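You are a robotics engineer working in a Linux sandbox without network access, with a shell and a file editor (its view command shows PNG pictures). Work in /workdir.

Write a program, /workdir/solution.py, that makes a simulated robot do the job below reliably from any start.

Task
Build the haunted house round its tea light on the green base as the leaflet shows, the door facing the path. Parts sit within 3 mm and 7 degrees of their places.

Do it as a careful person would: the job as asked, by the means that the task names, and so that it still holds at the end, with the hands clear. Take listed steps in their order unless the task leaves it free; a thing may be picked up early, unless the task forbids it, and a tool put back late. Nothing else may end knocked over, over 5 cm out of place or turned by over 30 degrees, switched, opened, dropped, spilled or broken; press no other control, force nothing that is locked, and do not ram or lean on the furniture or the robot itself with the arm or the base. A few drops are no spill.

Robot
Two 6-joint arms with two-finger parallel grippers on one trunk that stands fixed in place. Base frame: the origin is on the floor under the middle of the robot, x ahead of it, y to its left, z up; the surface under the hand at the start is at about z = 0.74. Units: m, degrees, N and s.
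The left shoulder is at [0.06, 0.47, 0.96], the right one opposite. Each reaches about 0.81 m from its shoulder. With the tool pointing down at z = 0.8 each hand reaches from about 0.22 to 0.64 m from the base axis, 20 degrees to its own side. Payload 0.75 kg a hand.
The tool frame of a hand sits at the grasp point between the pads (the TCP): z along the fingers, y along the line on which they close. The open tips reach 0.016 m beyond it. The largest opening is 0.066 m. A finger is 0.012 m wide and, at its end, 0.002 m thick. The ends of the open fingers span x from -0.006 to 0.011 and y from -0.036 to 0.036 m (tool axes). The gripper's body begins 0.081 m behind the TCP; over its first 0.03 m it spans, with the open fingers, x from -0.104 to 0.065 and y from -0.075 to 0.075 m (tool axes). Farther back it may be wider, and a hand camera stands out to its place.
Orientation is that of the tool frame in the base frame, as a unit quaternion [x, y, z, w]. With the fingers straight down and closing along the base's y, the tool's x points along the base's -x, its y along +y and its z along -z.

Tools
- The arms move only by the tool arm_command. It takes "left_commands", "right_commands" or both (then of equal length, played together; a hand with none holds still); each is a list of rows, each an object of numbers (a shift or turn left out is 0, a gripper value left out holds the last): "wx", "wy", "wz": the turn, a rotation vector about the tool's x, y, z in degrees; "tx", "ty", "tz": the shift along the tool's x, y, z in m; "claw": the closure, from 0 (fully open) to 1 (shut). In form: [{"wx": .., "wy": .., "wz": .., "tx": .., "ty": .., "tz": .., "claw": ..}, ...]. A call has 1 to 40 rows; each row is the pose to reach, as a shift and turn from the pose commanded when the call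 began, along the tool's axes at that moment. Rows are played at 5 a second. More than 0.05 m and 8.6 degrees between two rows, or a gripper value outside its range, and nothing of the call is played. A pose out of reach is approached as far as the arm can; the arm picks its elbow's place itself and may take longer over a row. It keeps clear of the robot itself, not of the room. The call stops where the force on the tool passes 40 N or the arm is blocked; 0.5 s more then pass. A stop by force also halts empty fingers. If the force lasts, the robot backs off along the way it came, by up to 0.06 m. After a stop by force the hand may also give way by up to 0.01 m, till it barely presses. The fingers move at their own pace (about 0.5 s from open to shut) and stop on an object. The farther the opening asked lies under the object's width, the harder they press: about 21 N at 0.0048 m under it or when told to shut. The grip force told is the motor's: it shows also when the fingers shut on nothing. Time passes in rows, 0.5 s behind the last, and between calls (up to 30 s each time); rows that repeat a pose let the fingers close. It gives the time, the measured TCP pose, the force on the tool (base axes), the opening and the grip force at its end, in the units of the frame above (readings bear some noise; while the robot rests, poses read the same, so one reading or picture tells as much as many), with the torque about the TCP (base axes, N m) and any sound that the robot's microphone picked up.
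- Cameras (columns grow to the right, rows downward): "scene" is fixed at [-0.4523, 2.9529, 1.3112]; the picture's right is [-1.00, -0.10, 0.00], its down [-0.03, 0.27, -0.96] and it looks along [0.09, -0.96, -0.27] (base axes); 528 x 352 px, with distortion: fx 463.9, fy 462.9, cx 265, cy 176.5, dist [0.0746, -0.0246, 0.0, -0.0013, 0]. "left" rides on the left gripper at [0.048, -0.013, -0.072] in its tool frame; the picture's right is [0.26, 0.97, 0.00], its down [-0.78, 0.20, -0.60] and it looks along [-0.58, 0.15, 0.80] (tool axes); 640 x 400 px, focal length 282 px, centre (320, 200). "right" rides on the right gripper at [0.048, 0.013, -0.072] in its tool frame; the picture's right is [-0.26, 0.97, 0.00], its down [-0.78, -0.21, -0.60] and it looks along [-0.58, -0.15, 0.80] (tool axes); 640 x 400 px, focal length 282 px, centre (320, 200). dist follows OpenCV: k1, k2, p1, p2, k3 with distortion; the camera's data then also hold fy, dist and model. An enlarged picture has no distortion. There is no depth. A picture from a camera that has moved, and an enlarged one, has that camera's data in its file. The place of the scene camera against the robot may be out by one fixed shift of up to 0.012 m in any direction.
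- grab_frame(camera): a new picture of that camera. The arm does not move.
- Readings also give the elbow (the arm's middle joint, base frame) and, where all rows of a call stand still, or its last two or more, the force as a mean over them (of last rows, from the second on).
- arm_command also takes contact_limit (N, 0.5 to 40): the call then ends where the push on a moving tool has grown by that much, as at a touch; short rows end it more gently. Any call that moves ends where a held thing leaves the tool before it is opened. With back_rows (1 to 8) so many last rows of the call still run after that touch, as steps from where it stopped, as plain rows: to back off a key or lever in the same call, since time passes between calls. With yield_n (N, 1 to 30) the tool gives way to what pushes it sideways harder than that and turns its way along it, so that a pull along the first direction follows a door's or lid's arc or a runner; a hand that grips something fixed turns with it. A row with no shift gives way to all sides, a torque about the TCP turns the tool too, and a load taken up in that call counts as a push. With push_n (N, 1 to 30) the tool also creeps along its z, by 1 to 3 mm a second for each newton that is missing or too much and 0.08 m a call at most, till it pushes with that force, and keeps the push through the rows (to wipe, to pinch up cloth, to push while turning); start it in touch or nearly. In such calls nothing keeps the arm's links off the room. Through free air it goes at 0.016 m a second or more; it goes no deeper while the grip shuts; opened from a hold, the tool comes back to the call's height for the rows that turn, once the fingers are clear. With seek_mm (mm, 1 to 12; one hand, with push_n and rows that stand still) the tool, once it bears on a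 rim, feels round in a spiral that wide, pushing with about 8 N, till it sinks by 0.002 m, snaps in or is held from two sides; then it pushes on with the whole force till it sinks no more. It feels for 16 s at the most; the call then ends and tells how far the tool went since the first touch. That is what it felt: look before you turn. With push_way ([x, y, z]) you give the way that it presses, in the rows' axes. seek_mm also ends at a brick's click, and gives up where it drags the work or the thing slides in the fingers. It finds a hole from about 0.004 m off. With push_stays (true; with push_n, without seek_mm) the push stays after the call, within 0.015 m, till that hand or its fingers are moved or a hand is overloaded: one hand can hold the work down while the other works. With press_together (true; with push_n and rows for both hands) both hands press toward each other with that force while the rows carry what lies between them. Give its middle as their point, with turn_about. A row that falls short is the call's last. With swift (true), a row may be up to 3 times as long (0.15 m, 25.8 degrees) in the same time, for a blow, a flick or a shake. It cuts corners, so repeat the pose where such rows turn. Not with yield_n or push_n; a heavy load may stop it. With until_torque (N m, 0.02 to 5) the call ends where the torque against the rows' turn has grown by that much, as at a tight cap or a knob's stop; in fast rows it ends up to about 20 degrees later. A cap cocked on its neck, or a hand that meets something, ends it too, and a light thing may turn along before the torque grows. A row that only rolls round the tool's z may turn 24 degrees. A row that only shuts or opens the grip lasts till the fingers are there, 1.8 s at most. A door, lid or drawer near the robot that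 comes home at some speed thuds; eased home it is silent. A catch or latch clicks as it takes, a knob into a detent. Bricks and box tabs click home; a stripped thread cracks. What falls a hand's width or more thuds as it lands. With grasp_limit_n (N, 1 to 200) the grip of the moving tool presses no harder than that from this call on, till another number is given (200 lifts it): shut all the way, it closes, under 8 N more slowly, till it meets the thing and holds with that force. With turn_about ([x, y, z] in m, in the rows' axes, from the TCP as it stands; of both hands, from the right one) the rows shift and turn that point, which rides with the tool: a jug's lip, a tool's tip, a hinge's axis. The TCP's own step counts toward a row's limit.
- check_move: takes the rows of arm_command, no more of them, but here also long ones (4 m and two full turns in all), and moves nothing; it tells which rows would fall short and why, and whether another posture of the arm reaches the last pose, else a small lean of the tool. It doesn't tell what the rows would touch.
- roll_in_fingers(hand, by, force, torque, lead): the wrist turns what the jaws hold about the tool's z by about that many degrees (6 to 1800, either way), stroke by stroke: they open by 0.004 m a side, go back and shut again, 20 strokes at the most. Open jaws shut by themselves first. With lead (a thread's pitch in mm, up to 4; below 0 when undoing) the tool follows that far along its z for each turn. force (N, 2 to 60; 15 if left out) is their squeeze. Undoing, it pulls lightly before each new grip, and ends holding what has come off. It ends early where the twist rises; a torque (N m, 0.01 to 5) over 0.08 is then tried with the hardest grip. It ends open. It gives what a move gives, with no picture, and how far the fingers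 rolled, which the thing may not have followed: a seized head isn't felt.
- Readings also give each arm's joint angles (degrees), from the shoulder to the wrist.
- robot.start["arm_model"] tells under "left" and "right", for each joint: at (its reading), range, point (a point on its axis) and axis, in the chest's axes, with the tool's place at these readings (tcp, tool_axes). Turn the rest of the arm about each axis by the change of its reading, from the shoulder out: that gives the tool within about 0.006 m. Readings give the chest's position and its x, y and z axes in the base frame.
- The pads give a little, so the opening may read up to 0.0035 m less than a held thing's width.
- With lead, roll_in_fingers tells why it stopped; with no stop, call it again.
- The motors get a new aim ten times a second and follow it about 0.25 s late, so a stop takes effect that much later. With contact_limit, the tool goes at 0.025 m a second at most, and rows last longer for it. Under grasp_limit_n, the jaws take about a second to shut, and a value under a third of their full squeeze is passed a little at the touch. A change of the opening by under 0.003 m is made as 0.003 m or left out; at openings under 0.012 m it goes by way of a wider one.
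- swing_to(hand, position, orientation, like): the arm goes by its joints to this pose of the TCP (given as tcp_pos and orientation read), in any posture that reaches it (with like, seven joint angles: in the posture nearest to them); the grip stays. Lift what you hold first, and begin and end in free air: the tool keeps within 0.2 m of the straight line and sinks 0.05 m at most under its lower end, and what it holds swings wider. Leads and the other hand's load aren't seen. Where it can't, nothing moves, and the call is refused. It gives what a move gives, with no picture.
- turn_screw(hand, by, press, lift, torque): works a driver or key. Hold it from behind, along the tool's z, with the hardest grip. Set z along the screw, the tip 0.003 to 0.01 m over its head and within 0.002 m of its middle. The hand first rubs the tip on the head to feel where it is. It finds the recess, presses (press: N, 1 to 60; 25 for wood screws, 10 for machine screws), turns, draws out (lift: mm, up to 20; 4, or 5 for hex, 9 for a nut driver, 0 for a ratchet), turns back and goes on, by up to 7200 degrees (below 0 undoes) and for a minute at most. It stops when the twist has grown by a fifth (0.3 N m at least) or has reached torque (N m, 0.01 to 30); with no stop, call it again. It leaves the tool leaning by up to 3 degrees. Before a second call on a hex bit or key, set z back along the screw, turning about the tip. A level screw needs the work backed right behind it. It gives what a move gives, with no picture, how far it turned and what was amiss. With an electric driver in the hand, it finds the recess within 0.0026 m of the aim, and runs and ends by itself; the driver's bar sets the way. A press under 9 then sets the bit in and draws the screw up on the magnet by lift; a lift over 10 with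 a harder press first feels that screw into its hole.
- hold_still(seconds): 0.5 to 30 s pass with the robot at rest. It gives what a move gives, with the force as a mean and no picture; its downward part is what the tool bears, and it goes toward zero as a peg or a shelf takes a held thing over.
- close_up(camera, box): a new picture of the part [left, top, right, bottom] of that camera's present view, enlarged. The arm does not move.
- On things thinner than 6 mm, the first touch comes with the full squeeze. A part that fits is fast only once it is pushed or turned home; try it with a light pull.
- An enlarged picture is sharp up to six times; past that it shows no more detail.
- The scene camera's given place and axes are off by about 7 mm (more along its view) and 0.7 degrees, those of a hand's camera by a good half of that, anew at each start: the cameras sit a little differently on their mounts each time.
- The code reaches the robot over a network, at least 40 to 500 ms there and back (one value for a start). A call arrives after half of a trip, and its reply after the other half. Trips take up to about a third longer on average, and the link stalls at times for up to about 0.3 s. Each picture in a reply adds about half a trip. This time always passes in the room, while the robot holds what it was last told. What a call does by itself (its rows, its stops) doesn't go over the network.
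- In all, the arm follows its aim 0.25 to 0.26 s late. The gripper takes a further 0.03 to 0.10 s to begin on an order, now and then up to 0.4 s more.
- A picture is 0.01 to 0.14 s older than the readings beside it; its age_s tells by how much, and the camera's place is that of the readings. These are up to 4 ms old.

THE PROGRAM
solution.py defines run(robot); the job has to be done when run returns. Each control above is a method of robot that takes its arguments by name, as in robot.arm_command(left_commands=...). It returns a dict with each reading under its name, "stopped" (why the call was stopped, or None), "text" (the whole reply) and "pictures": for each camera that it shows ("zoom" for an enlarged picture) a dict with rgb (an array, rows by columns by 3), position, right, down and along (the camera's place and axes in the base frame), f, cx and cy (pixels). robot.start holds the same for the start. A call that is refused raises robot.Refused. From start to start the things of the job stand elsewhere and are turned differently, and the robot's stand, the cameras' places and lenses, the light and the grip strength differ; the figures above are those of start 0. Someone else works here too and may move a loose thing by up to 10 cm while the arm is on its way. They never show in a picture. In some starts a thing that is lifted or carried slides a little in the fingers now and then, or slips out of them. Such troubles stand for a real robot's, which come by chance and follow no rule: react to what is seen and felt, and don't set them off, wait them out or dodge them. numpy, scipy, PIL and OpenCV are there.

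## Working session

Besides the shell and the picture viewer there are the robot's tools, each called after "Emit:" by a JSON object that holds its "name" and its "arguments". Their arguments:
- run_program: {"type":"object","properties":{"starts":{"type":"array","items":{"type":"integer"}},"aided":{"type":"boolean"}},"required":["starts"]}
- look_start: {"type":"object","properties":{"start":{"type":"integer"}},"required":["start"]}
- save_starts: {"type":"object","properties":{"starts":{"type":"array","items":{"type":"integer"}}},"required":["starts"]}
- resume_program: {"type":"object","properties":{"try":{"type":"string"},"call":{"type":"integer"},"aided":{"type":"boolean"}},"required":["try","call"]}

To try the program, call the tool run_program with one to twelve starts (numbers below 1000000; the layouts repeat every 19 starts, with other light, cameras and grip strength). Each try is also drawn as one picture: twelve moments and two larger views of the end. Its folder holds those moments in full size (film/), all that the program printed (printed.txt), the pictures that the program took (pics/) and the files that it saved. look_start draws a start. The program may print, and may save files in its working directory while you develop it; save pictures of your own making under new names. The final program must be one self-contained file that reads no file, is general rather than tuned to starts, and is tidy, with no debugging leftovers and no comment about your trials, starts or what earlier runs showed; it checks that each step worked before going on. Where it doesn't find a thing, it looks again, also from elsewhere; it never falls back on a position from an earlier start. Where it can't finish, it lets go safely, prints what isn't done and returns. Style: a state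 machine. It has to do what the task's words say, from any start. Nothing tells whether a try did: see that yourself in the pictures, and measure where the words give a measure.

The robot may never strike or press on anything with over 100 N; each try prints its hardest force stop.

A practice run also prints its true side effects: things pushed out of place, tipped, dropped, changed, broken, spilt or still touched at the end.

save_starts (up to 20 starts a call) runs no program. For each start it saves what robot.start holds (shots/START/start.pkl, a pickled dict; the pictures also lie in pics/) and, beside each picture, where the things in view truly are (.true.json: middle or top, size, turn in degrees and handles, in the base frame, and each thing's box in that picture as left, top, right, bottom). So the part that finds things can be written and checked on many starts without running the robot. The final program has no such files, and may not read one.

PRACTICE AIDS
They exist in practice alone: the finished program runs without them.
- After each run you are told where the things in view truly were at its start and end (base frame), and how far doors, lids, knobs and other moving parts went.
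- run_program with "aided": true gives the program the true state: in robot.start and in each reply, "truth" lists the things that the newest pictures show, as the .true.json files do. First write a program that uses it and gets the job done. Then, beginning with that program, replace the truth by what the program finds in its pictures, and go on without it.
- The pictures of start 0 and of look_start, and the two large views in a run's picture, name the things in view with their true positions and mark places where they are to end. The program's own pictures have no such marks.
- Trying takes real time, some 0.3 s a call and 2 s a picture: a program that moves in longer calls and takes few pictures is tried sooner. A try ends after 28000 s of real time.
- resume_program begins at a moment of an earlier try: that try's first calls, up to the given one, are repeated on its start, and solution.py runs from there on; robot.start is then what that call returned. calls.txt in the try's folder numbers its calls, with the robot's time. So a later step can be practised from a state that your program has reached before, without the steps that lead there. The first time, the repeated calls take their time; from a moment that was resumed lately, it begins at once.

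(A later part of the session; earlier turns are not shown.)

```bash
cd /workdir; cat src/f_arm.py
```

```text
from e_vis import *
#---
# ---------------------------------------------------------------- calibration

class Calibration:
    """The errors of both arms, found from views of the base."""

    DOUBT = np.r_[np.radians([0.6, 0.6, 0.6, 1.2, 1.2, 3.5]), np.tile(np.repeat([3 * MM, 0.4 * DEG], 3), 2)]
    OWN = {'left': np.arange(18), 'right': np.arange(18, 36)}

    def __init__(self):
        self.forget()

    def forget(self):
        self.views = []                         # (side, joints, base as seen, covariance)
        self.adopt(np.zeros(36), None, None)

    def adopt(self, errors, base, cov):
        self.errors, self.base, self.cov = errors, base, cov
        self.chains = {side: Chain(side, errors[self.OWN[side]]) for side in SIDES}

    def rates(self, side, q, seen):
        """The base's pose by one view, its derivatives by the unknowns, and which these are."""
        chain = self.chains[side]
        tool, points, axes = chain.links(q)
        pose = tool @ chain.mount @ seen
        J = np.c_[motion(pose, points, axes), adjoint(inv(pose) @ tool), adjoint(inv(pose) @ chain.root)]
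        return pose, np.c_[J, -np.eye(6)[:, [0, 1, 5]]], np.r_[self.OWN[side], 36:39]

    def add(self, picture, fit):
        """Takes in a view of the base, unless it disagrees with the others."""
        before = self.errors, self.base, self.cov
        if not self.views:
            self.base = levelled(fit.pose)
        self.views.append((picture.side, picture.q, picture.inward @ fit.pose, fit.cov + picture.jitter(fit.pose)))
        agrees = self.solve() < 30
        if not agrees:
            self.views.pop()
            self.adopt(*before)
        return agrees

    def solve(self):
        """Fits all views together and returns the misfit of the last."""
        prior = np.r_[np.tile(self.DOUBT, 2) ** -2.0, 1, 1, 1]
        for _ in range(4):
            H, g = np.diag(prior), prior * np.r_[self.errors, 0, 0, 0]
            for side, q, seen, cov in self.views:
                pose, J, used = self.rates(side, q, seen)
                e, W = untwist(inv(self.base) @ pose), np.linalg.inv(cov)
                H[np.ix_(used, used)] += J.T @ W @ J
                g[used] += J.T @ W @ e
            step = -np.linalg.solve(H, g)
            self.adopt(self.errors + step[:36], self.base @ frame(rz(step[38]), (*step[36:38], 0)), np.linalg.inv(H))
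        return e @ W @ e

    def worth(self, side, q):
        """How much a view of the base from this posture would tell."""
        chain = self.chains[side]
        _, J, used = self.rates(side, q, inv(chain.tool(q) @ chain.mount) @ self.base)
        return np.linalg.slogdet(J @ self.cov[np.ix_(used, used)] @ J.T + spread(0.3, 0.07))[1]


# ---------------------------------------------------------------- an arm

class Trouble(Exception):
    """A move ended early or can't be made."""


class Arm:
    """One arm. Its frames are true ones, but `aim`, the commanded one, is as the robot reckons."""

    # How far each joint stays beyond its aim while its angle rises and while it falls.
    LAG = np.radians([[-0.14, 0.35, -0.05, -0.15, -0.21, -0.16], [0.14, 2.4, 0.75, 0.15, 0.21, 0.16]])
    READ = [0, 1, 3, 4, 5, 6]
    berth = 0.03                                # room to be left round it

    def __init__(self, robot, side, calibration):
        self.robot, self.side, self.calibration, self.plain = robot, side, calibration, Chain(side)
        self.signs = np.array([-1, 1, 1, -1, 1, -1]) if side == 'left' else np.ones(6)
        self.note(robot.start)
        self.aim, self.lag = self.plain.tool(self.q), self.LAG
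        self.skews = np.zeros((0, 8))
        self.opening, self.white = self.width, np.float32([185, 175, 165])
        self.load, self.doubt = None, 0.0       # what it holds, and how far that may be from where it seems

    def note(self, reply):
        side = self.side
        read = frame(Rotation.from_quat(reply[side + '_orientation']).as_matrix(), reply[side + '_tcp_pos'])
        self.q = self.plain.sharpen(np.radians(reply[side + '_joint angles'])[self.READ] * self.signs, read)
        self.width, self.borne = reply[side + '_width'], reply[side + '_contact_force'][2]

    @property
    def chain(self):
        return self.calibration.chains[self.side]

    @property
    def pose(self):
        return self.chain.tool(self.q)

    @property
    def shape(self):
        return self.shape_at(self.q)

    def shape_at(self, q):
        tool, points, _ = self.chain.links(q)
        return arm_shape(apply(inv(tool), points[2])).join(finger_shape(self.opening), np.eye(4))

    def balls(self):
        """Balls round the hand and what it holds, in the tool's frame."""
        if not self.load:
            return np.unique(np.r_[hand_balls(self.opening), hand_balls(WIDEST)], axis=0)
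        held = self.load.kind.balls
        return np.r_[hand_balls(self.opening), np.c_[apply(self.load.place, held[:, :3]), held[:, 3] + self.doubt]]

    def swing(self, posture):
        """Goes by the joints, which also makes the commanded pose a known one."""
        q, like = posture - self.LAG.mean(0), np.zeros(7)
        self.aim, self.lag = self.plain.tool(q), self.LAG
        like[self.READ] = np.degrees(q) * self.signs
        self.note(self.robot.swing_to(hand=self.side, position=self.aim[:3, 3].tolist(), like=like.tolist(),
                                      orientation=Rotation.from_matrix(self.aim[:3, :3]).as_quat().tolist()))

    def play(self, aims, opening=None):
        """Commands these poses in turn; an opening of 0 grips, and leaves the fingers as they stop."""
        for first in range(0, len(aims), 40):
            part = aims[first:first + 40]
            values = (untwist(inv(self.aim) @ part) / np.r_[1, 1, 1, DEG, DEG, DEG]).round(7).tolist()
            rows = [dict(zip(('tx', 'ty', 'tz', 'wx', 'wy', 'wz'), v)) for v in values]
            if opening is not None:
                rows = [dict(row, claw=float(np.clip(1 - opening / WIDEST, 0, 1))) for row in rows]
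            reply = self.robot.arm_command(**{self.side + '_commands': rows})
            self.note(reply)
            self.aim = part[-1]
            if opening is not None:
                self.opening = opening or self.width + MM
            failed = reply['stopped'] or np.abs(self.q - self.plain.joints(self.aim)).max() > 8 * DEG
            if failed or 'out of reach' in reply['text']:
                self.swing(self.q)
            if failed:
                raise Trouble(reply['stopped'] or 'the arm fell short')
            if self.load and not self.holds():
                raise Trouble(f'the {self.load.kind.name} has slipped out')
            if self.load and self.width < self.opening - 2 * MM:
                self.opening = self.width + MM

    def holds(self):
        return self.width > max(1.5 * MM, 0.5 * self.opening - MM)

    def grip(self, opening):
        self.play(self.aim[None], opening)

    def relax(self):
        """Aims where the arm is, so that it presses on nothing."""
        self.play(self.plain.tool(np.linspace(self.plain.joints(self.aim), self.q - self.lag.mean(0), 3)[1:]))

    def travel(self, route, pace=0.04, opening=None):
        """Goes through these postures, straight in the joints, aiming off by their lag."""
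        corners, q = [self.plain.joints(self.aim)], self.q
        for goal in route:
            lag = np.where(np.abs(goal - q) < 0.1 * DEG, np.clip(q - corners[-1], *self.LAG), np.where(goal > q, *self.LAG))
            corners += [q - lag, goal - lag]
            q = goal
        dense = np.concatenate([np.linspace(a, b, 30) for a, b in zip(corners, corners[1:])])
        frames = self.plain.tool(dense)
        moves = untwist(inv(frames[:-1]) @ frames[1:])
        gone = np.r_[0, np.cumsum(np.maximum(norm(moves[:, :3]) / pace, norm(moves[:, 3:]) / (3.3 * pace)) + 1e-9)]
        rows = np.arange(1, np.ceil(gone[-1]) + 3)
        speed = np.minimum(np.minimum(rows, rows[::-1]), 3)
        at = np.r_[np.cumsum(speed) / speed.sum(), 1] * gone[-1]
        self.lag = self.LAG
        self.play(self.plain.tool(np.array([np.interp(at, gone, joint) for joint in dense.T]).T), opening)

    def glide(self, goal):
        """Goes slowly and straight to a tool frame close by."""
        here = self.pose
        self.travel(self.chain.joints(here @ twist(np.linspace(0, untwist(inv(here) @ goal), 5)[1:])), 0.012)

    def shift_for(self, tip, goal):
        """The shift of the aim that is likeliest to bring a point of the tool to the goal, given
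        the joints' slack, and that the arm strays the more the farther its aim is shifted."""
        best = goal - apply(self.pose, tip)
        aimed = self.plain.joints(shift(best) @ self.aim)
        tool, points, axes = self.plain.links(aimed)
        per_shift = np.linalg.solve(motion(shift(tool[:3, 3]), points, axes), np.eye(6)[:, :3]).T
        offset, near, heading = aimed - best @ per_shift, np.clip(self.q, *(aimed + self.lag)), rz(aimed[0]).T
        tool, points, axes = self.chain.links(near)
        at, astray = apply(tool, tip), unit([[1, 1, 1], [1, -1, -1], [-1, 1, -1], [-1, -1, 1]]) @ heading
        for spans, counts in (((7, 3, 26), (15, 5, 35)), ((0.8, 0.9, 1), (7, 7, 7))):
            ways = best + MM * grid(*[np.linspace(-a, a, n) for a, n in zip(spans, counts)]) @ heading
            strays = np.sqrt(0.3 * MM * np.minimum(norm(ways) + MM, 7 * MM))
            q = offset + (ways + strays[:, None] * astray[:, None]) @ per_shift
            miss = at + (np.clip(self.q, q + self.lag[0], q + self.lag[1]) - near) @ np.cross(axes, at - points) - goal
            best = ways[((miss ** 2).sum(-1).mean(0) + 0.005 * MM * norm(ways)).argmin()]
        return best

    def slide(self, tip, goal):
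        """Brings a point of the tool to the goal without turning the aim, which is the arm's
        quietest way to move, and learns the joints' lag on the way."""
        way, before = self.shift_for(tip, goal), self.q
        rows = int(max(norm(goal - apply(self.pose, tip)) / (5 * MM), norm(way) / 0.04)) + 1
        self.play(shift(np.linspace(0, way, rows + 1)[1:]) @ self.aim)
        lag, moved = self.q - self.plain.joints(self.aim), self.q - before
        self.lag = self.lag + np.where(np.abs(moved) > 0.08 * DEG, (lag - np.where(moved > 0, *self.lag)) / 2, 0)
        self.lag = self.lag + lag - np.clip(lag, *self.lag)

    def home_in(self, tip, goal, within):
        """Comes down to the goal in ever smaller steps, till the point is that close or is borne."""
        free = self.borne
        for tries in range(10):
            miss = apply(self.pose, tip) - goal
            if max(norm(miss[:2]), abs(miss[2]) / 1.4) < within * max(tries / 4, 1) or self.borne - free > 7:
                break
            self.slide(tip, drawn(frame(self.pose[:3, :3], goal), np.clip(0.4 * miss[2] - 2 * MM, 0, 10 * MM))[:3, 3])

    def lower(self, tip, goal, entry):
        """Lets a point of the tool down to the goal, in small steps near a rim that lies `entry`
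        over it, and stops where something bears the tool. Tells the height that is left."""
        miss, free, urge, leeway = apply(self.pose, tip) - goal, self.borne, 0.0, 0.8 * MM
        for _ in range(30):
            over = miss[2] - entry
            inside = over < -2 * MM
            caught = inside or over < -0.7 * MM and norm(miss[:2]) < 2 * MM
            if over > 2 * MM:
                free = self.borne
            bearable = 4 if not caught else 5.5 if miss[2] > 12 * MM else 9
            if miss[2] < 0.8 * MM or self.borne - free > bearable or urge > (6 if caught else 3) * MM:
                break
            step = min(miss[2], 15 * MM, -2 * over) if inside else max(1.3 * MM, 0.45 * over, over - 12 * MM)
            astray = norm(miss[:2]) > leeway and over > -0.5 * MM and over - step < 1.5 * MM
            if astray:
                step, leeway = max(over - 1.5 * MM, 0), leeway + 0.08 * MM
            self.slide(tip, goal + (miss[2] - step - urge * (not astray)) * UP)
            before, miss = miss, apply(self.pose, tip) - goal
            urge = 0.0 if before[2] - miss[2] > 0.4 * MM else urge + 0.8 * MM * (not astray)
        return miss[2]

    def feel(self):
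        """Feels round for the slot on whose rim the held part stands, and pushes the part in."""
        rows, down = [{'tz': 0.0}] * 2, (-self.pose[2, :3]).round(4).tolist()
        self.note(self.robot.arm_command(**{self.side + '_commands': rows}, push_n=8, seek_mm=3, push_way=down))
        self.swing(self.q)

    def view(self, q=None):
        return View(self.chain.tool(self.q if q is None else q), self.chain.mount, finger_shape(self.opening))

    def posture_in(self, data):
        """The posture in which a picture was taken, to which the arm may have crept. The camera's pose
        is given with steady offsets, on the tool and in the room, which are learnt and taken off."""
        u, _, vt = np.linalg.svd(np.c_[data['right'], data['down'], data['along']])
        read = self.plain.tool(self.q) @ self.plain.mount
        skew = untwist(inv(read) @ frame(u @ vt, data['position'])).reshape(2, 3).T
        self.skews = np.r_[self.skews, np.c_[np.eye(3), read[:3, :3].T, skew]]
        steady = self.skews[-3:, :6] @ np.linalg.lstsq(self.skews[:, :6], self.skews[:, 6:], rcond=0.01)[0]
        return self.plain.sharpen(self.q, read @ twist((skew - steady).T.ravel()) @ inv(self.plain.mount))

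    def picture(self, points=None, border=0.0):
        """A new picture, enlarged to these points with a border round them."""
        zoom, view = 1, self.view()
        if points is not None:
            uv = view.project(points)
            pad = border * view.scale(points.mean(0))
            low, high = np.clip([uv.min(0) - pad, uv.max(0) + pad], 0, view.size)
            zoom = min(*view.size / np.maximum(high - low, 1), 5, 3.3 / MM / view.scale(points.mean(0)))
        if zoom < 1.2:
            data = self.robot.grab_frame(camera=self.side)['pictures'][self.side]
        else:
            half = view.size / zoom / 2
            middle = np.clip((low + high) / 2, half, view.size - half)
            box = np.r_[middle - half, middle + half].round().astype(int).tolist()
            data = self.robot.close_up(camera=self.side, box=box)['pictures']['zoom']
        q = self.posture_in(data)
        picture = Picture(data, self.side, q, self.chain.tool(q), self.chain.mount, view.fingers, self.white)
        self.white = picture.white
        return picture
```

```bash
cd /workdir; cat src/j_build.py
```

```text
from i_scout import *
#---
# ---------------------------------------------------------------- the job

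class Builder:
    """The state machine: each state does one step, checks it, and returns the next state."""

    PATIENCE = 16                               # setbacks, or moves, borne before the next part sits
    NUDGES = np.array([(0, 0), (0, 0), (0, 0), (1, 0), (-1, 0), (0, 1), (0, -1), (0, 0),
                       (1.4, 1.4), (-1.4, -1.4), (1.4, -1.4), (-1.4, 1.4)]) * 0.9 * MM

    def __init__(self, robot):
        self.refused, self.calibration = robot.Refused, Calibration()
        self.room = Room([Arm(robot, side, self.calibration) for side in SIDES])
        self.planner = Planner(self.room)
        self.scout = Scout(self.room, self.planner)
        self.pictures = []                      # wide ones, not yet searched
        self.chores, self.ready = [], False     # the moves that make the site ready, and whether it is
        self.misleading = []                    # the eye points from which a part was aimed in vain
        self.move, self.attempts, self.setbacks = Move(), 0, 0
        self.unsure = self.ending = False       # whether the house is to be looked over; whether the work ends

    def run(self):
        state = self.survey
        while state:
            try:
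                state = state()
            except (Trouble, self.refused) as trouble:
                if state in (self.approach, self.grasp, self.offer, self.take_over):
                    self.planner.shun(self.move)
                state = self.setback(trouble, self.recover)

    def setback(self, reason, state):
        print(f'Setback: {reason}')
        self.setbacks, self.unsure = self.setbacks + 1, True
        if self.setbacks > self.PATIENCE + 3:
            return self.let_go if self.room.holder() and self.setbacks <= self.PATIENCE + 6 else self.report
        return self.give_up if self.setbacks > self.PATIENCE and not self.ending else state

    # ---- getting to know the table

    def survey(self):
        """Takes wide pictures of the whole table."""
        self.calibration.forget()
        self.pictures = []
        for thing in self.room.things:
            thing.lost = thing.parent is None
        for arm in self.room.arms:
            arm.swing(aside(arm))
        for arm in self.room.arms:
            for posture in overviews(arm)[::-1]:
                arm.travel([posture])
                self.pictures.append(self.scout.look(arm))
        return self.find_base

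    def find_base(self):
        base = self.room.base
        for pictures in self.scout.sweep(self.pictures):
            fits = [self.scout.match(picture, base, at, BASE.rests, 0.06, (20, 4, 20, 4)) for picture in pictures
                    for at in picture.hints(BASE.shape, BASE.colours, self.room.cells)]
            fit = max(fits, key=lambda fit: fit.worth, default=None)
            if fit and fit.worth > 4:
                base.put(levelled(fit.pose))
                return self.calibrate
        return self.give_up

    def calibrate(self):
        """Finds the arms' errors from views of the base."""
        for picture in self.pictures:
            self.scout.study(self.calibration, picture)
        if not all(self.scout.calibrate(self.calibration, arm) for arm in self.room.arms):
            return self.setback('the views of the base disagree', self.survey)
        for picture in self.pictures:
            chain = self.calibration.chains[picture.side]
            picture.put(chain.tool(picture.q), chain.mount)
        return self.search

    def search(self):
        """Looks for all that is lost."""
        room, scout, lost = self.room, self.scout, [thing for thing in self.room.things if thing.lost]
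        known = [thing for thing in lost if thing.place is not None]
        rounds = scout.sweep(self.pictures, [thing.pose[:3, 3] for thing in known])
        self.pictures, self.chores, scout.refuted = [], [], []
        for thing in known:
            scout.try_seats(thing)
        while any(thing.lost for thing in lost):
            pictures = next(rounds, None)
            if pictures is None:
                return self.give_up
            for thing in lost:
                if thing.lost:
                    scout.seek(thing, pictures)
            room.chart(pictures)
        return self.choose

    # ---- moving a thing

    def choose(self):
        """Decides what to move next."""
        room, planner = self.room, self.planner
        if any(thing.lost for thing in room.things):
            return self.search
        if room.holder():
            return self.carry
        if self.unsure or not room.steps_left():
            return self.inspect
        fresh = not (self.ready or self.chores)
        if fresh:
            self.chores = planner.arrangement()
        self.move = self.chores[0] if self.chores else planner.next_move(room.steps_left()[0])
        self.ready = bool(self.move) and not self.chores
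        if not self.move and not fresh:
            return self.choose
        self.move = self.move or planner.freeing_move(room.steps_left()[0])
        self.attempts += 1
        return self.approach if self.move and self.attempts <= self.PATIENCE else self.give_up

    def approach(self):
        """Brings the hand over the thing and looks whether that is still where it was."""
        move, planner = self.move, self.planner
        arm, root, before = move.arm, move.thing.root, move.pick
        planner.go(arm, planner.hover(move))
        planner.watch(move)
        if not self.scout.recheck(root, arm):
            return self.setback(f'the {root.kind.name} is not where it was', self.search)
        moved = untwist(inv(before) @ move.pick)
        if norm(moved[:3]) > 6 * MM or norm(moved[3:]) > 8 * DEG:
            self.chores = []
            return self.setback(f'the {root.kind.name} has moved', self.choose)
        return self.grasp

    def grasp(self):
        move = self.move
        arm, thing = move.arm, move.thing
        arm.grip(move.opening)
        depth = apply(thing.pose, thing.shape.corners)[:, 2].max() - apply(move.pick, fingertips(0.0))[:, 2].min()
        start = drawn(move.pick, np.clip(depth + 4 * MM, 16 * MM, 30 * MM))
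        self.planner.go(arm, arm.chain.joints(start))
        arm.home_in(PAD, apply(start, PAD), (move.opening - move.width) / 4)
        if self.pinch(move):
            return self.drag if thing is self.room.base else self.carry
        if arm.width < 1.5 * MM and self.setbacks > 1:
            thing.lose()
        arm.grip(move.opening)
        raise Trouble(f'the {thing.kind.name} was not gripped well')

    def pinch(self, move):
        """Closes the hand on the thing and tells whether it holds. The pads centre it and line it up."""
        arm, pad = move.arm, move.pick @ shift(PAD)
        arm.home_in(PAD, pad[:3, 3], min(MM, (move.opening - move.width) / 6))
        if norm(apply(arm.pose, PAD) - pad[:3, 3]) < 4 * MM:
            arm.grip(0)
            if max(move.width - 4 * MM, 1.5 * MM) < arm.width < move.width * np.abs(move.turn[0]).sum() + 2.5 * MM:
                slip = untwist(inv(arm.pose @ shift(PAD)) @ pad) * [1, 0, 1, 0, 1, 0]
                move.thing.put(arm.pose @ shift(PAD) @ twist(slip) @ inv(move.grip @ shift(PAD)), arm)
                arm.load, arm.doubt = move.thing, 0.0
        return bool(arm.load)

    def drag(self):
        """Slides the base over the table."""
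        move = self.move
        move.arm.travel(move.arm.chain.joints(move.way[1:] @ inv(move.thing.place)), 0.009)
        move.arm.relax()
        return self.release

    def carry(self):
        """Brings the held part over its seat, or else over one that this hold allows."""
        planner, arm = self.planner, self.room.holder()
        seats = [seat for seat in self.room.steps_left()[0] if seat.kind is arm.load.kind and not self.ending]
        meant = [self.move.seat] if self.move.seat and not self.ending else []
        move = planner.onward(arm, meant) or planner.onward(arm, seats)
        if not move and seats:
            self.move = planner.handing_over(arm, seats) or self.move
            if self.move.arm is not arm:
                return self.offer
        move = move or planner.onward(arm, planner.stops(arm.load))
        if not move:
            return self.setback(f'there is no place for the {arm.load.kind.name}', self.let_go)
        move.thing.place, move.turn, self.move = move.thing.place @ move.turn, np.eye(4), move
        planner.go(arm, arm.chain.joints(raised(move.seat.pose @ move.grip, move.seat.entry + 0.03)))
        planner.watch(move, self.misleading[-2:])
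        return self.aim

    def offer(self):
        """Holds the part out to the other hand, which comes up and looks at it."""
        move, giver = self.move, self.room.holder()
        self.planner.go(giver, move.offer)
        move.arm.grip(move.opening)
        self.planner.go(move.arm, move.arm.chain.joints(backed(move.pick)))
        if not all(self.scout.sight(giver, None)):
            raise Trouble(f'the {move.thing.kind.name} is not seen in the hand')
        apart = untwist(inv(backed(move.pick)) @ move.arm.pose)
        if norm(apart[:3]) > 0.015 or norm(apart[3:]) > 12 * DEG:
            return self.setback(f'the {move.thing.kind.name} has turned in the hand', self.carry)
        return self.take_over

    def take_over(self):
        """The other hand grips the part, and the first lets go and draws back."""
        move, giver = self.move, self.room.holder()
        try:
            move.arm.glide(move.pick)
            if not self.pinch(move):
                raise Trouble(f'the {move.thing.kind.name} was not taken over')
        finally:
            empty = giver if move.arm.load else move.arm
            empty.load = None
            empty.grip(min(giver.opening + self.planner.LOOSE, WIDEST) if empty is giver else move.opening)
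            empty.glide(backed(empty.pose))
        giver.grip(WIDEST)
        self.attempts += 1
        return self.carry if self.attempts <= self.PATIENCE else self.give_up

    def aim(self):
        """Measures the part against its seat."""
        move, used = self.move, []
        for _ in range(3):
            part_seen, seat_seen = self.scout.sight(move.arm, move.seat.support)
            if part_seen and seat_seen:
                return self.insert if self.planner.onward(move.arm, [move.seat]) else self.carry
            used.append(self.room.other(move.arm).view().eye)
            self.planner.watch(move, used)
        if seat_seen:
            self.planner.shun(move)
            return self.setback(f'the {move.thing.kind.name} is not seen in the hand', self.let_go)
        move.seat.support.root.lose()
        return self.setback(f'the {move.seat.support.kind.name} is not where it was', self.search)

    def insert(self):
        """Lowers the part into its seat and feels whether it goes all the way."""
        arm, thing, seat = self.move.arm, self.move.thing, self.move.seat
        tip, goal = thing.place[:3, 3], seat.pose[:3, 3] + np.r_[self.NUDGES[self.setbacks % len(self.NUDGES)], 0]
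        arm.travel(arm.chain.joints(raised(seat.pose @ inv(thing.place), seat.entry + np.array([24, 14]) * MM)), 0.008)
        left, most = arm.lower(tip, goal, seat.entry), np.clip(seat.entry - 4 * MM, 2 * MM, 7 * MM)
        slotted = seat.support and seat.support.kind in PLATES and seat.entry < 12 * MM
        felt = slotted and self.misleading and most <= left < seat.entry + 2 * MM
        if felt:
            arm.feel()
        if felt or 3 * MM < left < most:
            self.scout.sight(arm, seat.support)
            left = (thing.pose - seat.pose)[2, 3]
        if felt and left < most:
            arm.home_in(apply(thing.place, thing.shape.middle), apply(seat.pose, thing.shape.middle), MM)
        if left < most:
            return self.release
        self.planner.rise(arm, 0.02)
        self.misleading.append(self.room.other(arm).view().eye)
        return self.setback(f'the {thing.kind.name} did not go in', self.carry)

    def release(self):
        move = self.move
        arm, thing = move.arm, move.thing
        if thing is self.room.base:
            thing.put(levelled(thing.pose))
        else:
            thing.settle(move.seat)
        arm.load = None
        arm.grip(move.opening)
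        self.planner.withdraw(arm)
        arm.grip(WIDEST)
        if self.chores and thing is self.chores[0].thing:
            self.chores.pop(0)
            self.ready = not self.chores
        return self.give_up if self.ending else self.check

    def check(self):
        """Looks whether the thing has stayed where it was put."""
        scout, arm, thing = self.scout, self.move.arm, self.move.thing
        if not thing.parent:
            scout.recheck(thing, arm)
            return self.choose
        points = np.r_[thing.points(), thing.parent.points()]
        pictures = [scout.look(arm), scout.look(self.room.other(arm), points, 0.012)]
        if not scout.verify(thing, pictures):
            return self.setback(f'the {thing.kind.name} does not sit well', self.choose)
        if thing not in self.room.spare(thing.kind):
            self.setbacks, self.attempts, self.misleading, self.planner.shunned = 0, 0, [], []
            self.unsure |= thing.kind is DOOR
        return self.choose

    # ---- the end, and trouble

    def inspect(self):
        """Looks from two sides whether the parts that can be seen still sit in the house."""
        room, scout = self.room, self.scout
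        house, pictures = room.stack(room.base), []
        hidden = [BASE, LIGHT] + [POST, WALL, DOOR] * (not room.spare(STOREY))
        parts = [part for part in house if part.kind not in hidden]
        if parts:
            points = np.vstack([thing.points(8) for thing in house])
            for _ in range(2):
                pictures.append(scout.close_look(points, house, [picture.eye for picture in pictures]))
            found = scout.gauge(parts, pictures)
            if not any(seen for seen, _, _ in found) and not scout.refit(room.base, pictures[0]):
                room.base.lose()
                return self.setback('the base is not where it was', self.search)
            for part, (seen, _, sits) in zip(parts, found):
                if not (seen and sits) and not scout.verify(part, [scout.close_look(part.points(), [part])]):
                    laden = len(room.stack(part)) > 1
                    return self.setback(f'the {part.kind.name} has shifted', self.give_up if laden else self.choose)
        self.unsure = False
        return self.choose if room.steps_left() else self.park

    def recover(self):
        """Frees the arms after a move that went wrong."""
        for arm in self.room.arms:
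            if arm.load and (arm.load is self.room.base or not arm.holds()):
                arm.load.lose()
                arm.load, opening = None, arm.opening + self.planner.TIGHT
                arm.grip(min(opening, WIDEST))
            self.planner.rise(arm, 0.02)
            if not arm.load:
                arm.grip(WIDEST)
        self.chores = []
        if self.ending:
            return self.give_up
        return self.choose if self.calibration.views else self.survey

    def give_up(self):
        """Sets down what a hand still holds."""
        self.ending = True
        return self.carry if self.room.holder() else self.park

    def let_go(self):
        """Sets a part that can't be placed by sight down by feel, on open table if there is a way to it."""
        arm = self.room.holder()
        thing, arm.doubt = arm.load, arm.load.shape.radius
        with contextlib.suppress(Trouble):
            self.planner.go(arm, self.planner.over_clearing(arm))
        pad = apply(arm.pose, PAD)
        arm.lower(PAD, np.r_[pad[:2], TABLE + 9 * MM], pad[2] - TABLE - 0.025)
        thing.lose()
        arm.load = None
        arm.grip(WIDEST)
        self.planner.rise(arm, 0.02)
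        return self.park if self.ending else self.search

    def park(self):
        self.ending = True
        for arm in self.room.arms:
            self.planner.go(arm, aside(arm))
        return self.report

    def report(self):
        missing = [seat.kind.name for step in self.room.steps_left() for seat in step]
        print('Not done: ' + ', '.join(missing) + '.' if missing else 'The house is built.')


def run(robot):
    Builder(robot).run()
```

```bash
cd /workdir; cat src/i_scout.py
```

```text
from h_plan import *
#---
# ---------------------------------------------------------------- finding things

class Scout:
    """Finds the things and keeps the room's knowledge of them true."""

    SURE = 5.5                                  # the worth of a fit that needs no closer look

    def __init__(self, room, planner):
        self.room, self.planner = room, planner
        self.refuted = []                       # where things have been looked for in vain
        self.lean = 3.5 * DEG                   # how far a part may lean; more after each that was set right

    def look(self, arm, points=None, border=0.0):
        return arm.picture(points, border).among([self.room.other(arm), self.room.deck])

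    def fit(self, things, pictures, covs, doubt):
        """Fits these things together, each with what it bears without much play."""
        room, fits = self.room, []
        apart = things + [part for part in room.things if part.kind is not POST and part not in room.spare(part.kind)]
        for thing, cov in zip(things, covs):
            views = [picture.among(room.solids(room.stack(thing, apart))) for picture in pictures]
            pose = levelled(thing.pose) if thing.kind in PLATES else thing.pose
            fits.append(Fit(views, room.whole(thing, apart)[0], pose, cov))
        return fit_surely(fits, doubt)

    def refit(self, thing, picture):
        """Corrects the pose of a thing that stands about where it is thought to; tells if it does."""
        fit = self.limbered(thing, *self.fit([thing], [picture], [level_spread(thing.pose, 4, 4, 0.7, 0.4)], 3 * MM))
        if not fit.good:
            poses = shift(thing.pose[:3, 3]) @ frame(rz(np.radians(np.arange(-45, 46, 7.5))) @ thing.pose[:3, :3])
            view = picture.among(self.room.solids(self.room.stack(thing)))
            fit = self.limbered(thing, find(view, *self.room.whole(thing), poses, 0.02, (10, 10, 0.7, 0.4)))
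        if fit.good:
            thing.put(fit.pose)
        return fit.good

    def recheck(self, thing, arm):
        """Looks by this arm, and if need be from elsewhere, whether a thing stands about where
        it is thought to; if not, it is lost."""
        if not self.refit(thing, self.look(arm, thing.points(), 0.03)):
            if not self.refit(thing, self.close_look(thing.points(), self.room.stack(thing), [arm.view().eye])):
                thing.lose()
        return not thing.lost

    def limbered(self, holder, fit):
        """The fit of a holder, made again after finding how the parts lean in its slots."""
        room = self.room
        parts = [part for part in room.stack(holder) if part.parent is holder and part.seat in room.slots]
        if not parts or fit.share < 0.45:
            return fit
        for part in parts:
            views = [picture.among([Body(room.whole(holder, [part])[0], fit.pose, 0)]) for picture in fit.pictures]
            poses = fit.pose @ part.seat.spot @ frame(rx(np.radians([0, -6, 6])))
            fits = [fit_edges([Fit(views, part.shape, pose, spread((0.7, 0.5, 0.5), (2, 0.7, 0.7)))], 2 * MM)[0] for pose in poses]
            best = max(fits, key=lambda each: each.worth + 0.5 * (each is fits[0]))
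            if best.good:
                part.place = inv(fit.pose) @ best.pose
        return fit_edges([Fit(fit.pictures, room.whole(holder)[0], fit.pose, level_spread(fit.pose, 1, 1, 0.7, 0.4))], 2 * MM)[0]

    # ---- lost things

    def match(self, picture, thing, at, rests, window, doubts=(30, 10, 1, 0.5)):
        """The best fit of a thing that lies near this point in one of these ways."""
        kind, (shape, colours) = thing.kind, self.room.whole(thing)
        yaws = np.radians(np.arange(-120, -59, 10) if kind is LEAFLET else np.arange(0, 360, 12))
        poses = [frame(rz(yaw), at) @ rest for rest in rests
                 for yaw in yaws[:len(yaws) if lean_of(rest) > DEG else len(yaws) // len(kind.turns) + 1]]
        return find(picture, shape, colours, poses, window, doubts)

    def refutals(self, thing, pose):
        """The eye points from which the thing has been looked for there in vain."""
        return [eye for kind, at, eye in self.refuted if kind is thing.kind and norm(at - apply(pose, kind.shape.middle)) < 0.03]

    def candidates(self, thing, pictures):
        """Fits of a lost thing in wide pictures; the best, and the nearest to where it was, come first."""
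        room, (shape, colours), found = self.room, self.room.whole(thing), []
        views, places = [picture.among(room.solids()) for picture in pictures], room.places()
        solids = [other for other in room.solids() if other.kind not in PLATES or other.kind.colours[0] in colours]
        fits = [self.match(view, thing, at, thing.kind.rests, 0.5 * shape.radius)
                for picture, view in zip(pictures, views) for at in picture.among(solids).hints(shape, colours, places)]
        if thing.place is not None:
            tops = [apply(plate.pose, 14 * MM * UP) for plate in solids if plate.kind in PLATES and norm((plate.pose - thing.pose)[:2, 3]) < 0.2]
            fits += [self.match(view, thing, top, [rest], 0.08) for view in views for top in tops if view.sees(top[None])[0]
                     for rest in thing.kind.rests]

        def rank(fit):
            return (0 if thing.place is None else 10 * norm((fit.pose - thing.pose)[:2, 3])) - fit.worth

        for fit in sorted(fits, key=rank):
            new = all(norm(apply(other.pose, shape.middle) - apply(fit.pose, shape.middle)) > 0.015 for other in found)
            if len(found) < 5 and new and len(self.refutals(thing, fit.pose)) < 2:
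                views.sort(key=lambda view: view is not fit.pictures[0])
                found += fit_edges([Fit(list(views), shape, fit.pose, level_spread(fit.pose, 5, 5, 1, 0.5))], 3 * MM)
        return sorted(found, key=rank)

    def close_look(self, points, without, used=()):
        """An enlarged picture of these points by the arm that is best placed for it."""
        options = [(*self.planner.lookout(arm, points, (0.22, 0.32, 0.42), without, None, used), arm)
                   for arm in self.room.arms if not arm.load]
        _, posture, arm = max(options, key=lambda option: option[0])
        if posture is not None:
            self.planner.go(arm, posture)
        return self.look(arm, points, 0.025)

    def confirm(self, thing, pose):
        """Looks closely whether a lost thing lies near this pose, and how."""
        room, kind, (shape, colours) = self.room, thing.kind, self.room.whole(thing)
        middle, used = apply(pose, kind.shape.middle), self.refutals(thing, pose)
        points, ground = Thing(kind, pose).points(), np.r_[middle[:2], apply(pose, shape.corners)[:, 2].min()]
        views = [self.close_look(points, [], used).among(room.solids())]
        fits = [self.match(views[0], thing, ground, [rest], 0.03) for rest in kind.rests]
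        fit = self.limbered(thing, max(fits, key=lambda fit: fit.worth + 0.3 * (fit is fits[0])))
        if fit.share < 0.8 and max(fit.tint(colours) for fit in fits) > 0.3:
            views.append(self.close_look(points, [], used + [views[0].eye]).among(room.solids()))
            lying = [fit_edges([Fit(views, shape, fit.pose, level_spread(fit.pose, 5, 5, 1, 0.5))], 3 * MM)[0] for fit in fits]
            leaning = tumble(views, shape, colours, pose) if len(kind.rests) > 1 else []
            leaning = [fit for fit in leaning if apply(fit.pose, shape.corners)[:, 2].min() > TABLE - 3 * MM]
            fit = max(lying + leaning, key=lambda fit: fit.worth + 0.4 * (fit in lying) - 9 * (fit.tint(colours) < 0.4))
        if fit.good and fit.worth > 1.5 and fit.tint(colours) >= 0.4:
            thing.put(fit.pose)
        else:
            self.refuted.append((kind, middle, views[0].eye))

    def try_seats(self, thing):
        """Looks whether a lost part sits in an empty seat near which it was last, or lies on that."""
        room, last = self.room, thing.pose
        for seat in room.empty(room.slots) + sum(room.steps_left()[:1], []):
            near = norm((seat.pose - last)[:2, 3]) < 0.025
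            if thing.lost and near and seat.kind is thing.kind and not seat.support.root.lost:
                thing.settle(seat)
                (seen, _, sits), = self.gauge([thing], [self.close_look(thing.points(), [thing])])
                if not (seen and sits):
                    thing.lose()
                    self.confirm(thing, raised(seat.pose, min(seat.entry, 10 * MM)))

    def seek(self, thing, pictures):
        """Looks for a lost thing in these pictures, and then closely at what resembles it."""
        for fit in self.candidates(thing, pictures)[:2]:
            if thing.lost and fit.worth > self.SURE:
                thing.put(fit.pose)
            elif thing.lost and fit.worth > -2 and fit.tint(self.room.whole(thing)[1]) > 0.3:
                self.confirm(thing, fit.pose)
        if thing.kind is WALL_RACK and not thing.lost:
            self.find_door(thing)

    def find_door(self, holder):
        """Makes sure, by looks at the walls' faces, at which end of their holder the door wall stands."""
        room, stack, pictures = self.room, self.room.stack(holder), []
        points, edge_on = np.vstack([thing.points(12) for thing in stack]), apply(holder.pose, grid((-0.2, 0, 0.2), [0], [0.22]))
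        for _ in range(3):
            pictures.append(self.close_look(points, stack, [*edge_on, *(picture.eye for picture in pictures)]))
            fits = []
            for turn in (0, np.pi):
                with room.supposing():
                    holder.put(holder.pose @ frame(rz(turn)))
                    fits.append(self.limbered(holder, *self.fit([holder], pictures, [level_spread(holder.pose, 4, 4, 0.7, 0.4)], 4 * MM)))
            if abs(fits[0].worth - fits[1].worth) > 2:
                break
        holder.put(max(fits, key=lambda fit: fit.worth).pose)

    def sweep(self, pictures, near=()):
        """Yields wide pictures: these, or else such as the arms can take at once, and then ever
        new ones of the places that have been seen least, above all near these points."""
        room, used = self.room, []
        arms, places = [arm for arm in room.arms if not arm.load], room.places()[::11] + 0.012 * UP
        places = places[room.gaps(places[:, None], np.zeros(1), room.solids(), False) > 0]
        wanted = np.ones(len(places)) + sum(30 * np.exp(-(norm((places - point)[:, :2]) / 0.15) ** 2) for point in near)
        close, pictures = cdist(places, places) < 0.08, pictures or [self.look(arm) for arm in arms]
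        for _ in range(14):
            yield pictures
            for picture in pictures:
                wanted[picture.among(room.solids()).sees(places) & (norm(places - picture.eye) < 0.5)] *= 0.3
            patch, pictures = np.flatnonzero(close[(close @ wanted).argmax()]), []
            for arm in arms:
                merit, posture = self.planner.lookout(arm, places[patch[np.argsort(-wanted[patch])[:30]]], (0.22, 0.3, 0.4), used=used)
                if merit > 0:
                    self.planner.go(arm, posture)
                    pictures.append(self.look(arm))
                    used = used[-5:] + [pictures[-1].eye]
            wanted[patch] *= 0.3

    # ---- calibration

    def study(self, calibration, picture):
        """Adds the base as this picture shows it to the calibration; tells whether it agrees."""
        base = self.room.base
        poses = base.pose @ frame(rz(np.radians([0, -4, 4, -8, 8])))
        fit = find(picture, BASE.shape, BASE.colours, poses, 0.04, (20, 4, 20, 4))
        agrees = fit.share > 0.78 and fit.count > 100 and calibration.add(picture, fit)
        if agrees:
            base.put(calibration.base)
        return agrees

    def calibrate(self, calibration, arm):
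        """Views the base from the postures that tell the most about the arm's errors."""
        room, used, wanted = self.room, [], 5
        while wanted and len(used) < 9:
            corners = apply(room.base.pose, BASE.shape.corners)
            postures = arm.chain.lookouts(corners.mean(0), (0.27, 0.33, 0.4, 0.48), (40, 52, 64, 78))
            postures = [q for q in postures[room.clearance(arm, postures) > 0.05]
                        if not DECK.shape.hides(arm.view(q).eye, corners, 5 * MM).any()]
            posture = max(postures, key=lambda q: calibration.worth(arm.side, q) - 0.5 * np.abs(q - arm.q).max()
                          - 9 * any(np.abs(q - other).max() < 25 * DEG for other in used))
            used.append(posture)
            self.planner.go(arm, posture)
            wanted -= self.study(calibration, self.look(arm, corners, 0.03))
        self.planner.go(arm, aside(arm))
        return wanted == 0

    # ---- parts in the hand and in the house

    def sight(self, arm, support):
        """Measures what the arm holds, together with a support if given; tells whether each was seen."""
        thing = arm.load
        things = [thing] + [support] * bool(support)
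        points = np.vstack([each.points() for each in things])
        pictures = [self.look(arm), self.look(self.room.other(arm), points, 0.012)]
        pad = adjoint(inv(thing.place) @ shift(PAD))
        covs = [pad @ spread((2, 0.7, 2), (0.8, 3, 0.8)) @ pad.T] + [level_spread(each.pose, 3, 2, 0.7, 0.4) for each in things[1:]]
        fits = self.fit(things, pictures, covs, 2.5 * MM)
        if fits[0].share < 0.75:
            slid = self.slid(fits[0], arm.pose @ shift(PAD), covs[0])
            thing.put(slid.pose if slid.good else thing.pose, arm)
        if support and not fits[1].good:
            self.refit(support.root, pictures[1])
        if min(fit.share for fit in fits) < 0.75:
            fits = self.fit(things, pictures, covs, 2 * MM)
        for each, fit in zip(things, fits):
            if fit.good:
                each.correct(fit.pose)
        return fits[0].good, fits[-1].good or not support

    def slid(self, fit, pad, cov):
        """The best fit of a held part that may have slid and turned between the pads."""
        best = fit
        for x, z, turn in np.r_[grid((0, -4, 4), (0, 4, 9), (0, -9, 9, -20, 20)), grid([0], (0, 6), range(-96, 97, 8))]:
            pose = pad @ frame(ry(turn * DEG), (x * MM, 0, z * MM)) @ inv(pad) @ fit.expected
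            if best.share < 0.8:
                best = max(best, *fit_edges([Fit(fit.pictures, fit.shape, pose, cov)], 3 * MM), key=lambda fit: fit.worth)
        return best

    def gauge(self, parts, pictures):
        """For each of these seated parts: whether it is seen, its pose, and whether it sits well."""
        supports = list(dict.fromkeys(part.parent for part in parts))
        for support in supports:
            fit, = self.fit([support], pictures, [level_spread(support.pose, 3, 2, 0.7, 0.4)], 4 * MM)
            if fit.good:
                support.correct(fit.pose)
            else:
                self.refit(support.root, pictures[-1])
        things = list(dict.fromkeys(supports + parts))
        covs = [spread(3, 3) if thing in parts else level_spread(thing.pose, 3, 2, 0.7, 0.4) for thing in things]
        fits = dict(zip(things, self.fit(things, pictures, covs, 2.5 * MM)))
        found = []
        for part in parts:
            fit, below = fits[part], fits[part.parent]
            middle = shift(part.shape.middle)
            off = untwist(inv((below if below.good else part.parent).pose @ part.seat.spot @ middle) @ fit.pose @ middle)
            sits = norm(off[:3]) < 2.5 * MM and norm(off[3:]) < 6 * DEG and norm(off[3:5]) < self.lean
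            found.append((fit.good, fit.pose, sits))
        return found

    def verify(self, part, pictures):
        """Whether a part sits well, by these pictures and more if need be; if not, notes what has become of it."""
        points = np.r_[part.points(), part.parent.points()]
        for more in (2, 1, 0):
            (seen, pose, sits), = self.gauge([part], pictures)
            if seen and sits:
                return True
            if more:
                pictures = pictures + [self.close_look(points, [part], [picture.eye for picture in pictures])]
        if seen:
            part.put(pose)
            self.lean += 0.7 * DEG
        else:
            part.lose()
        return False
```

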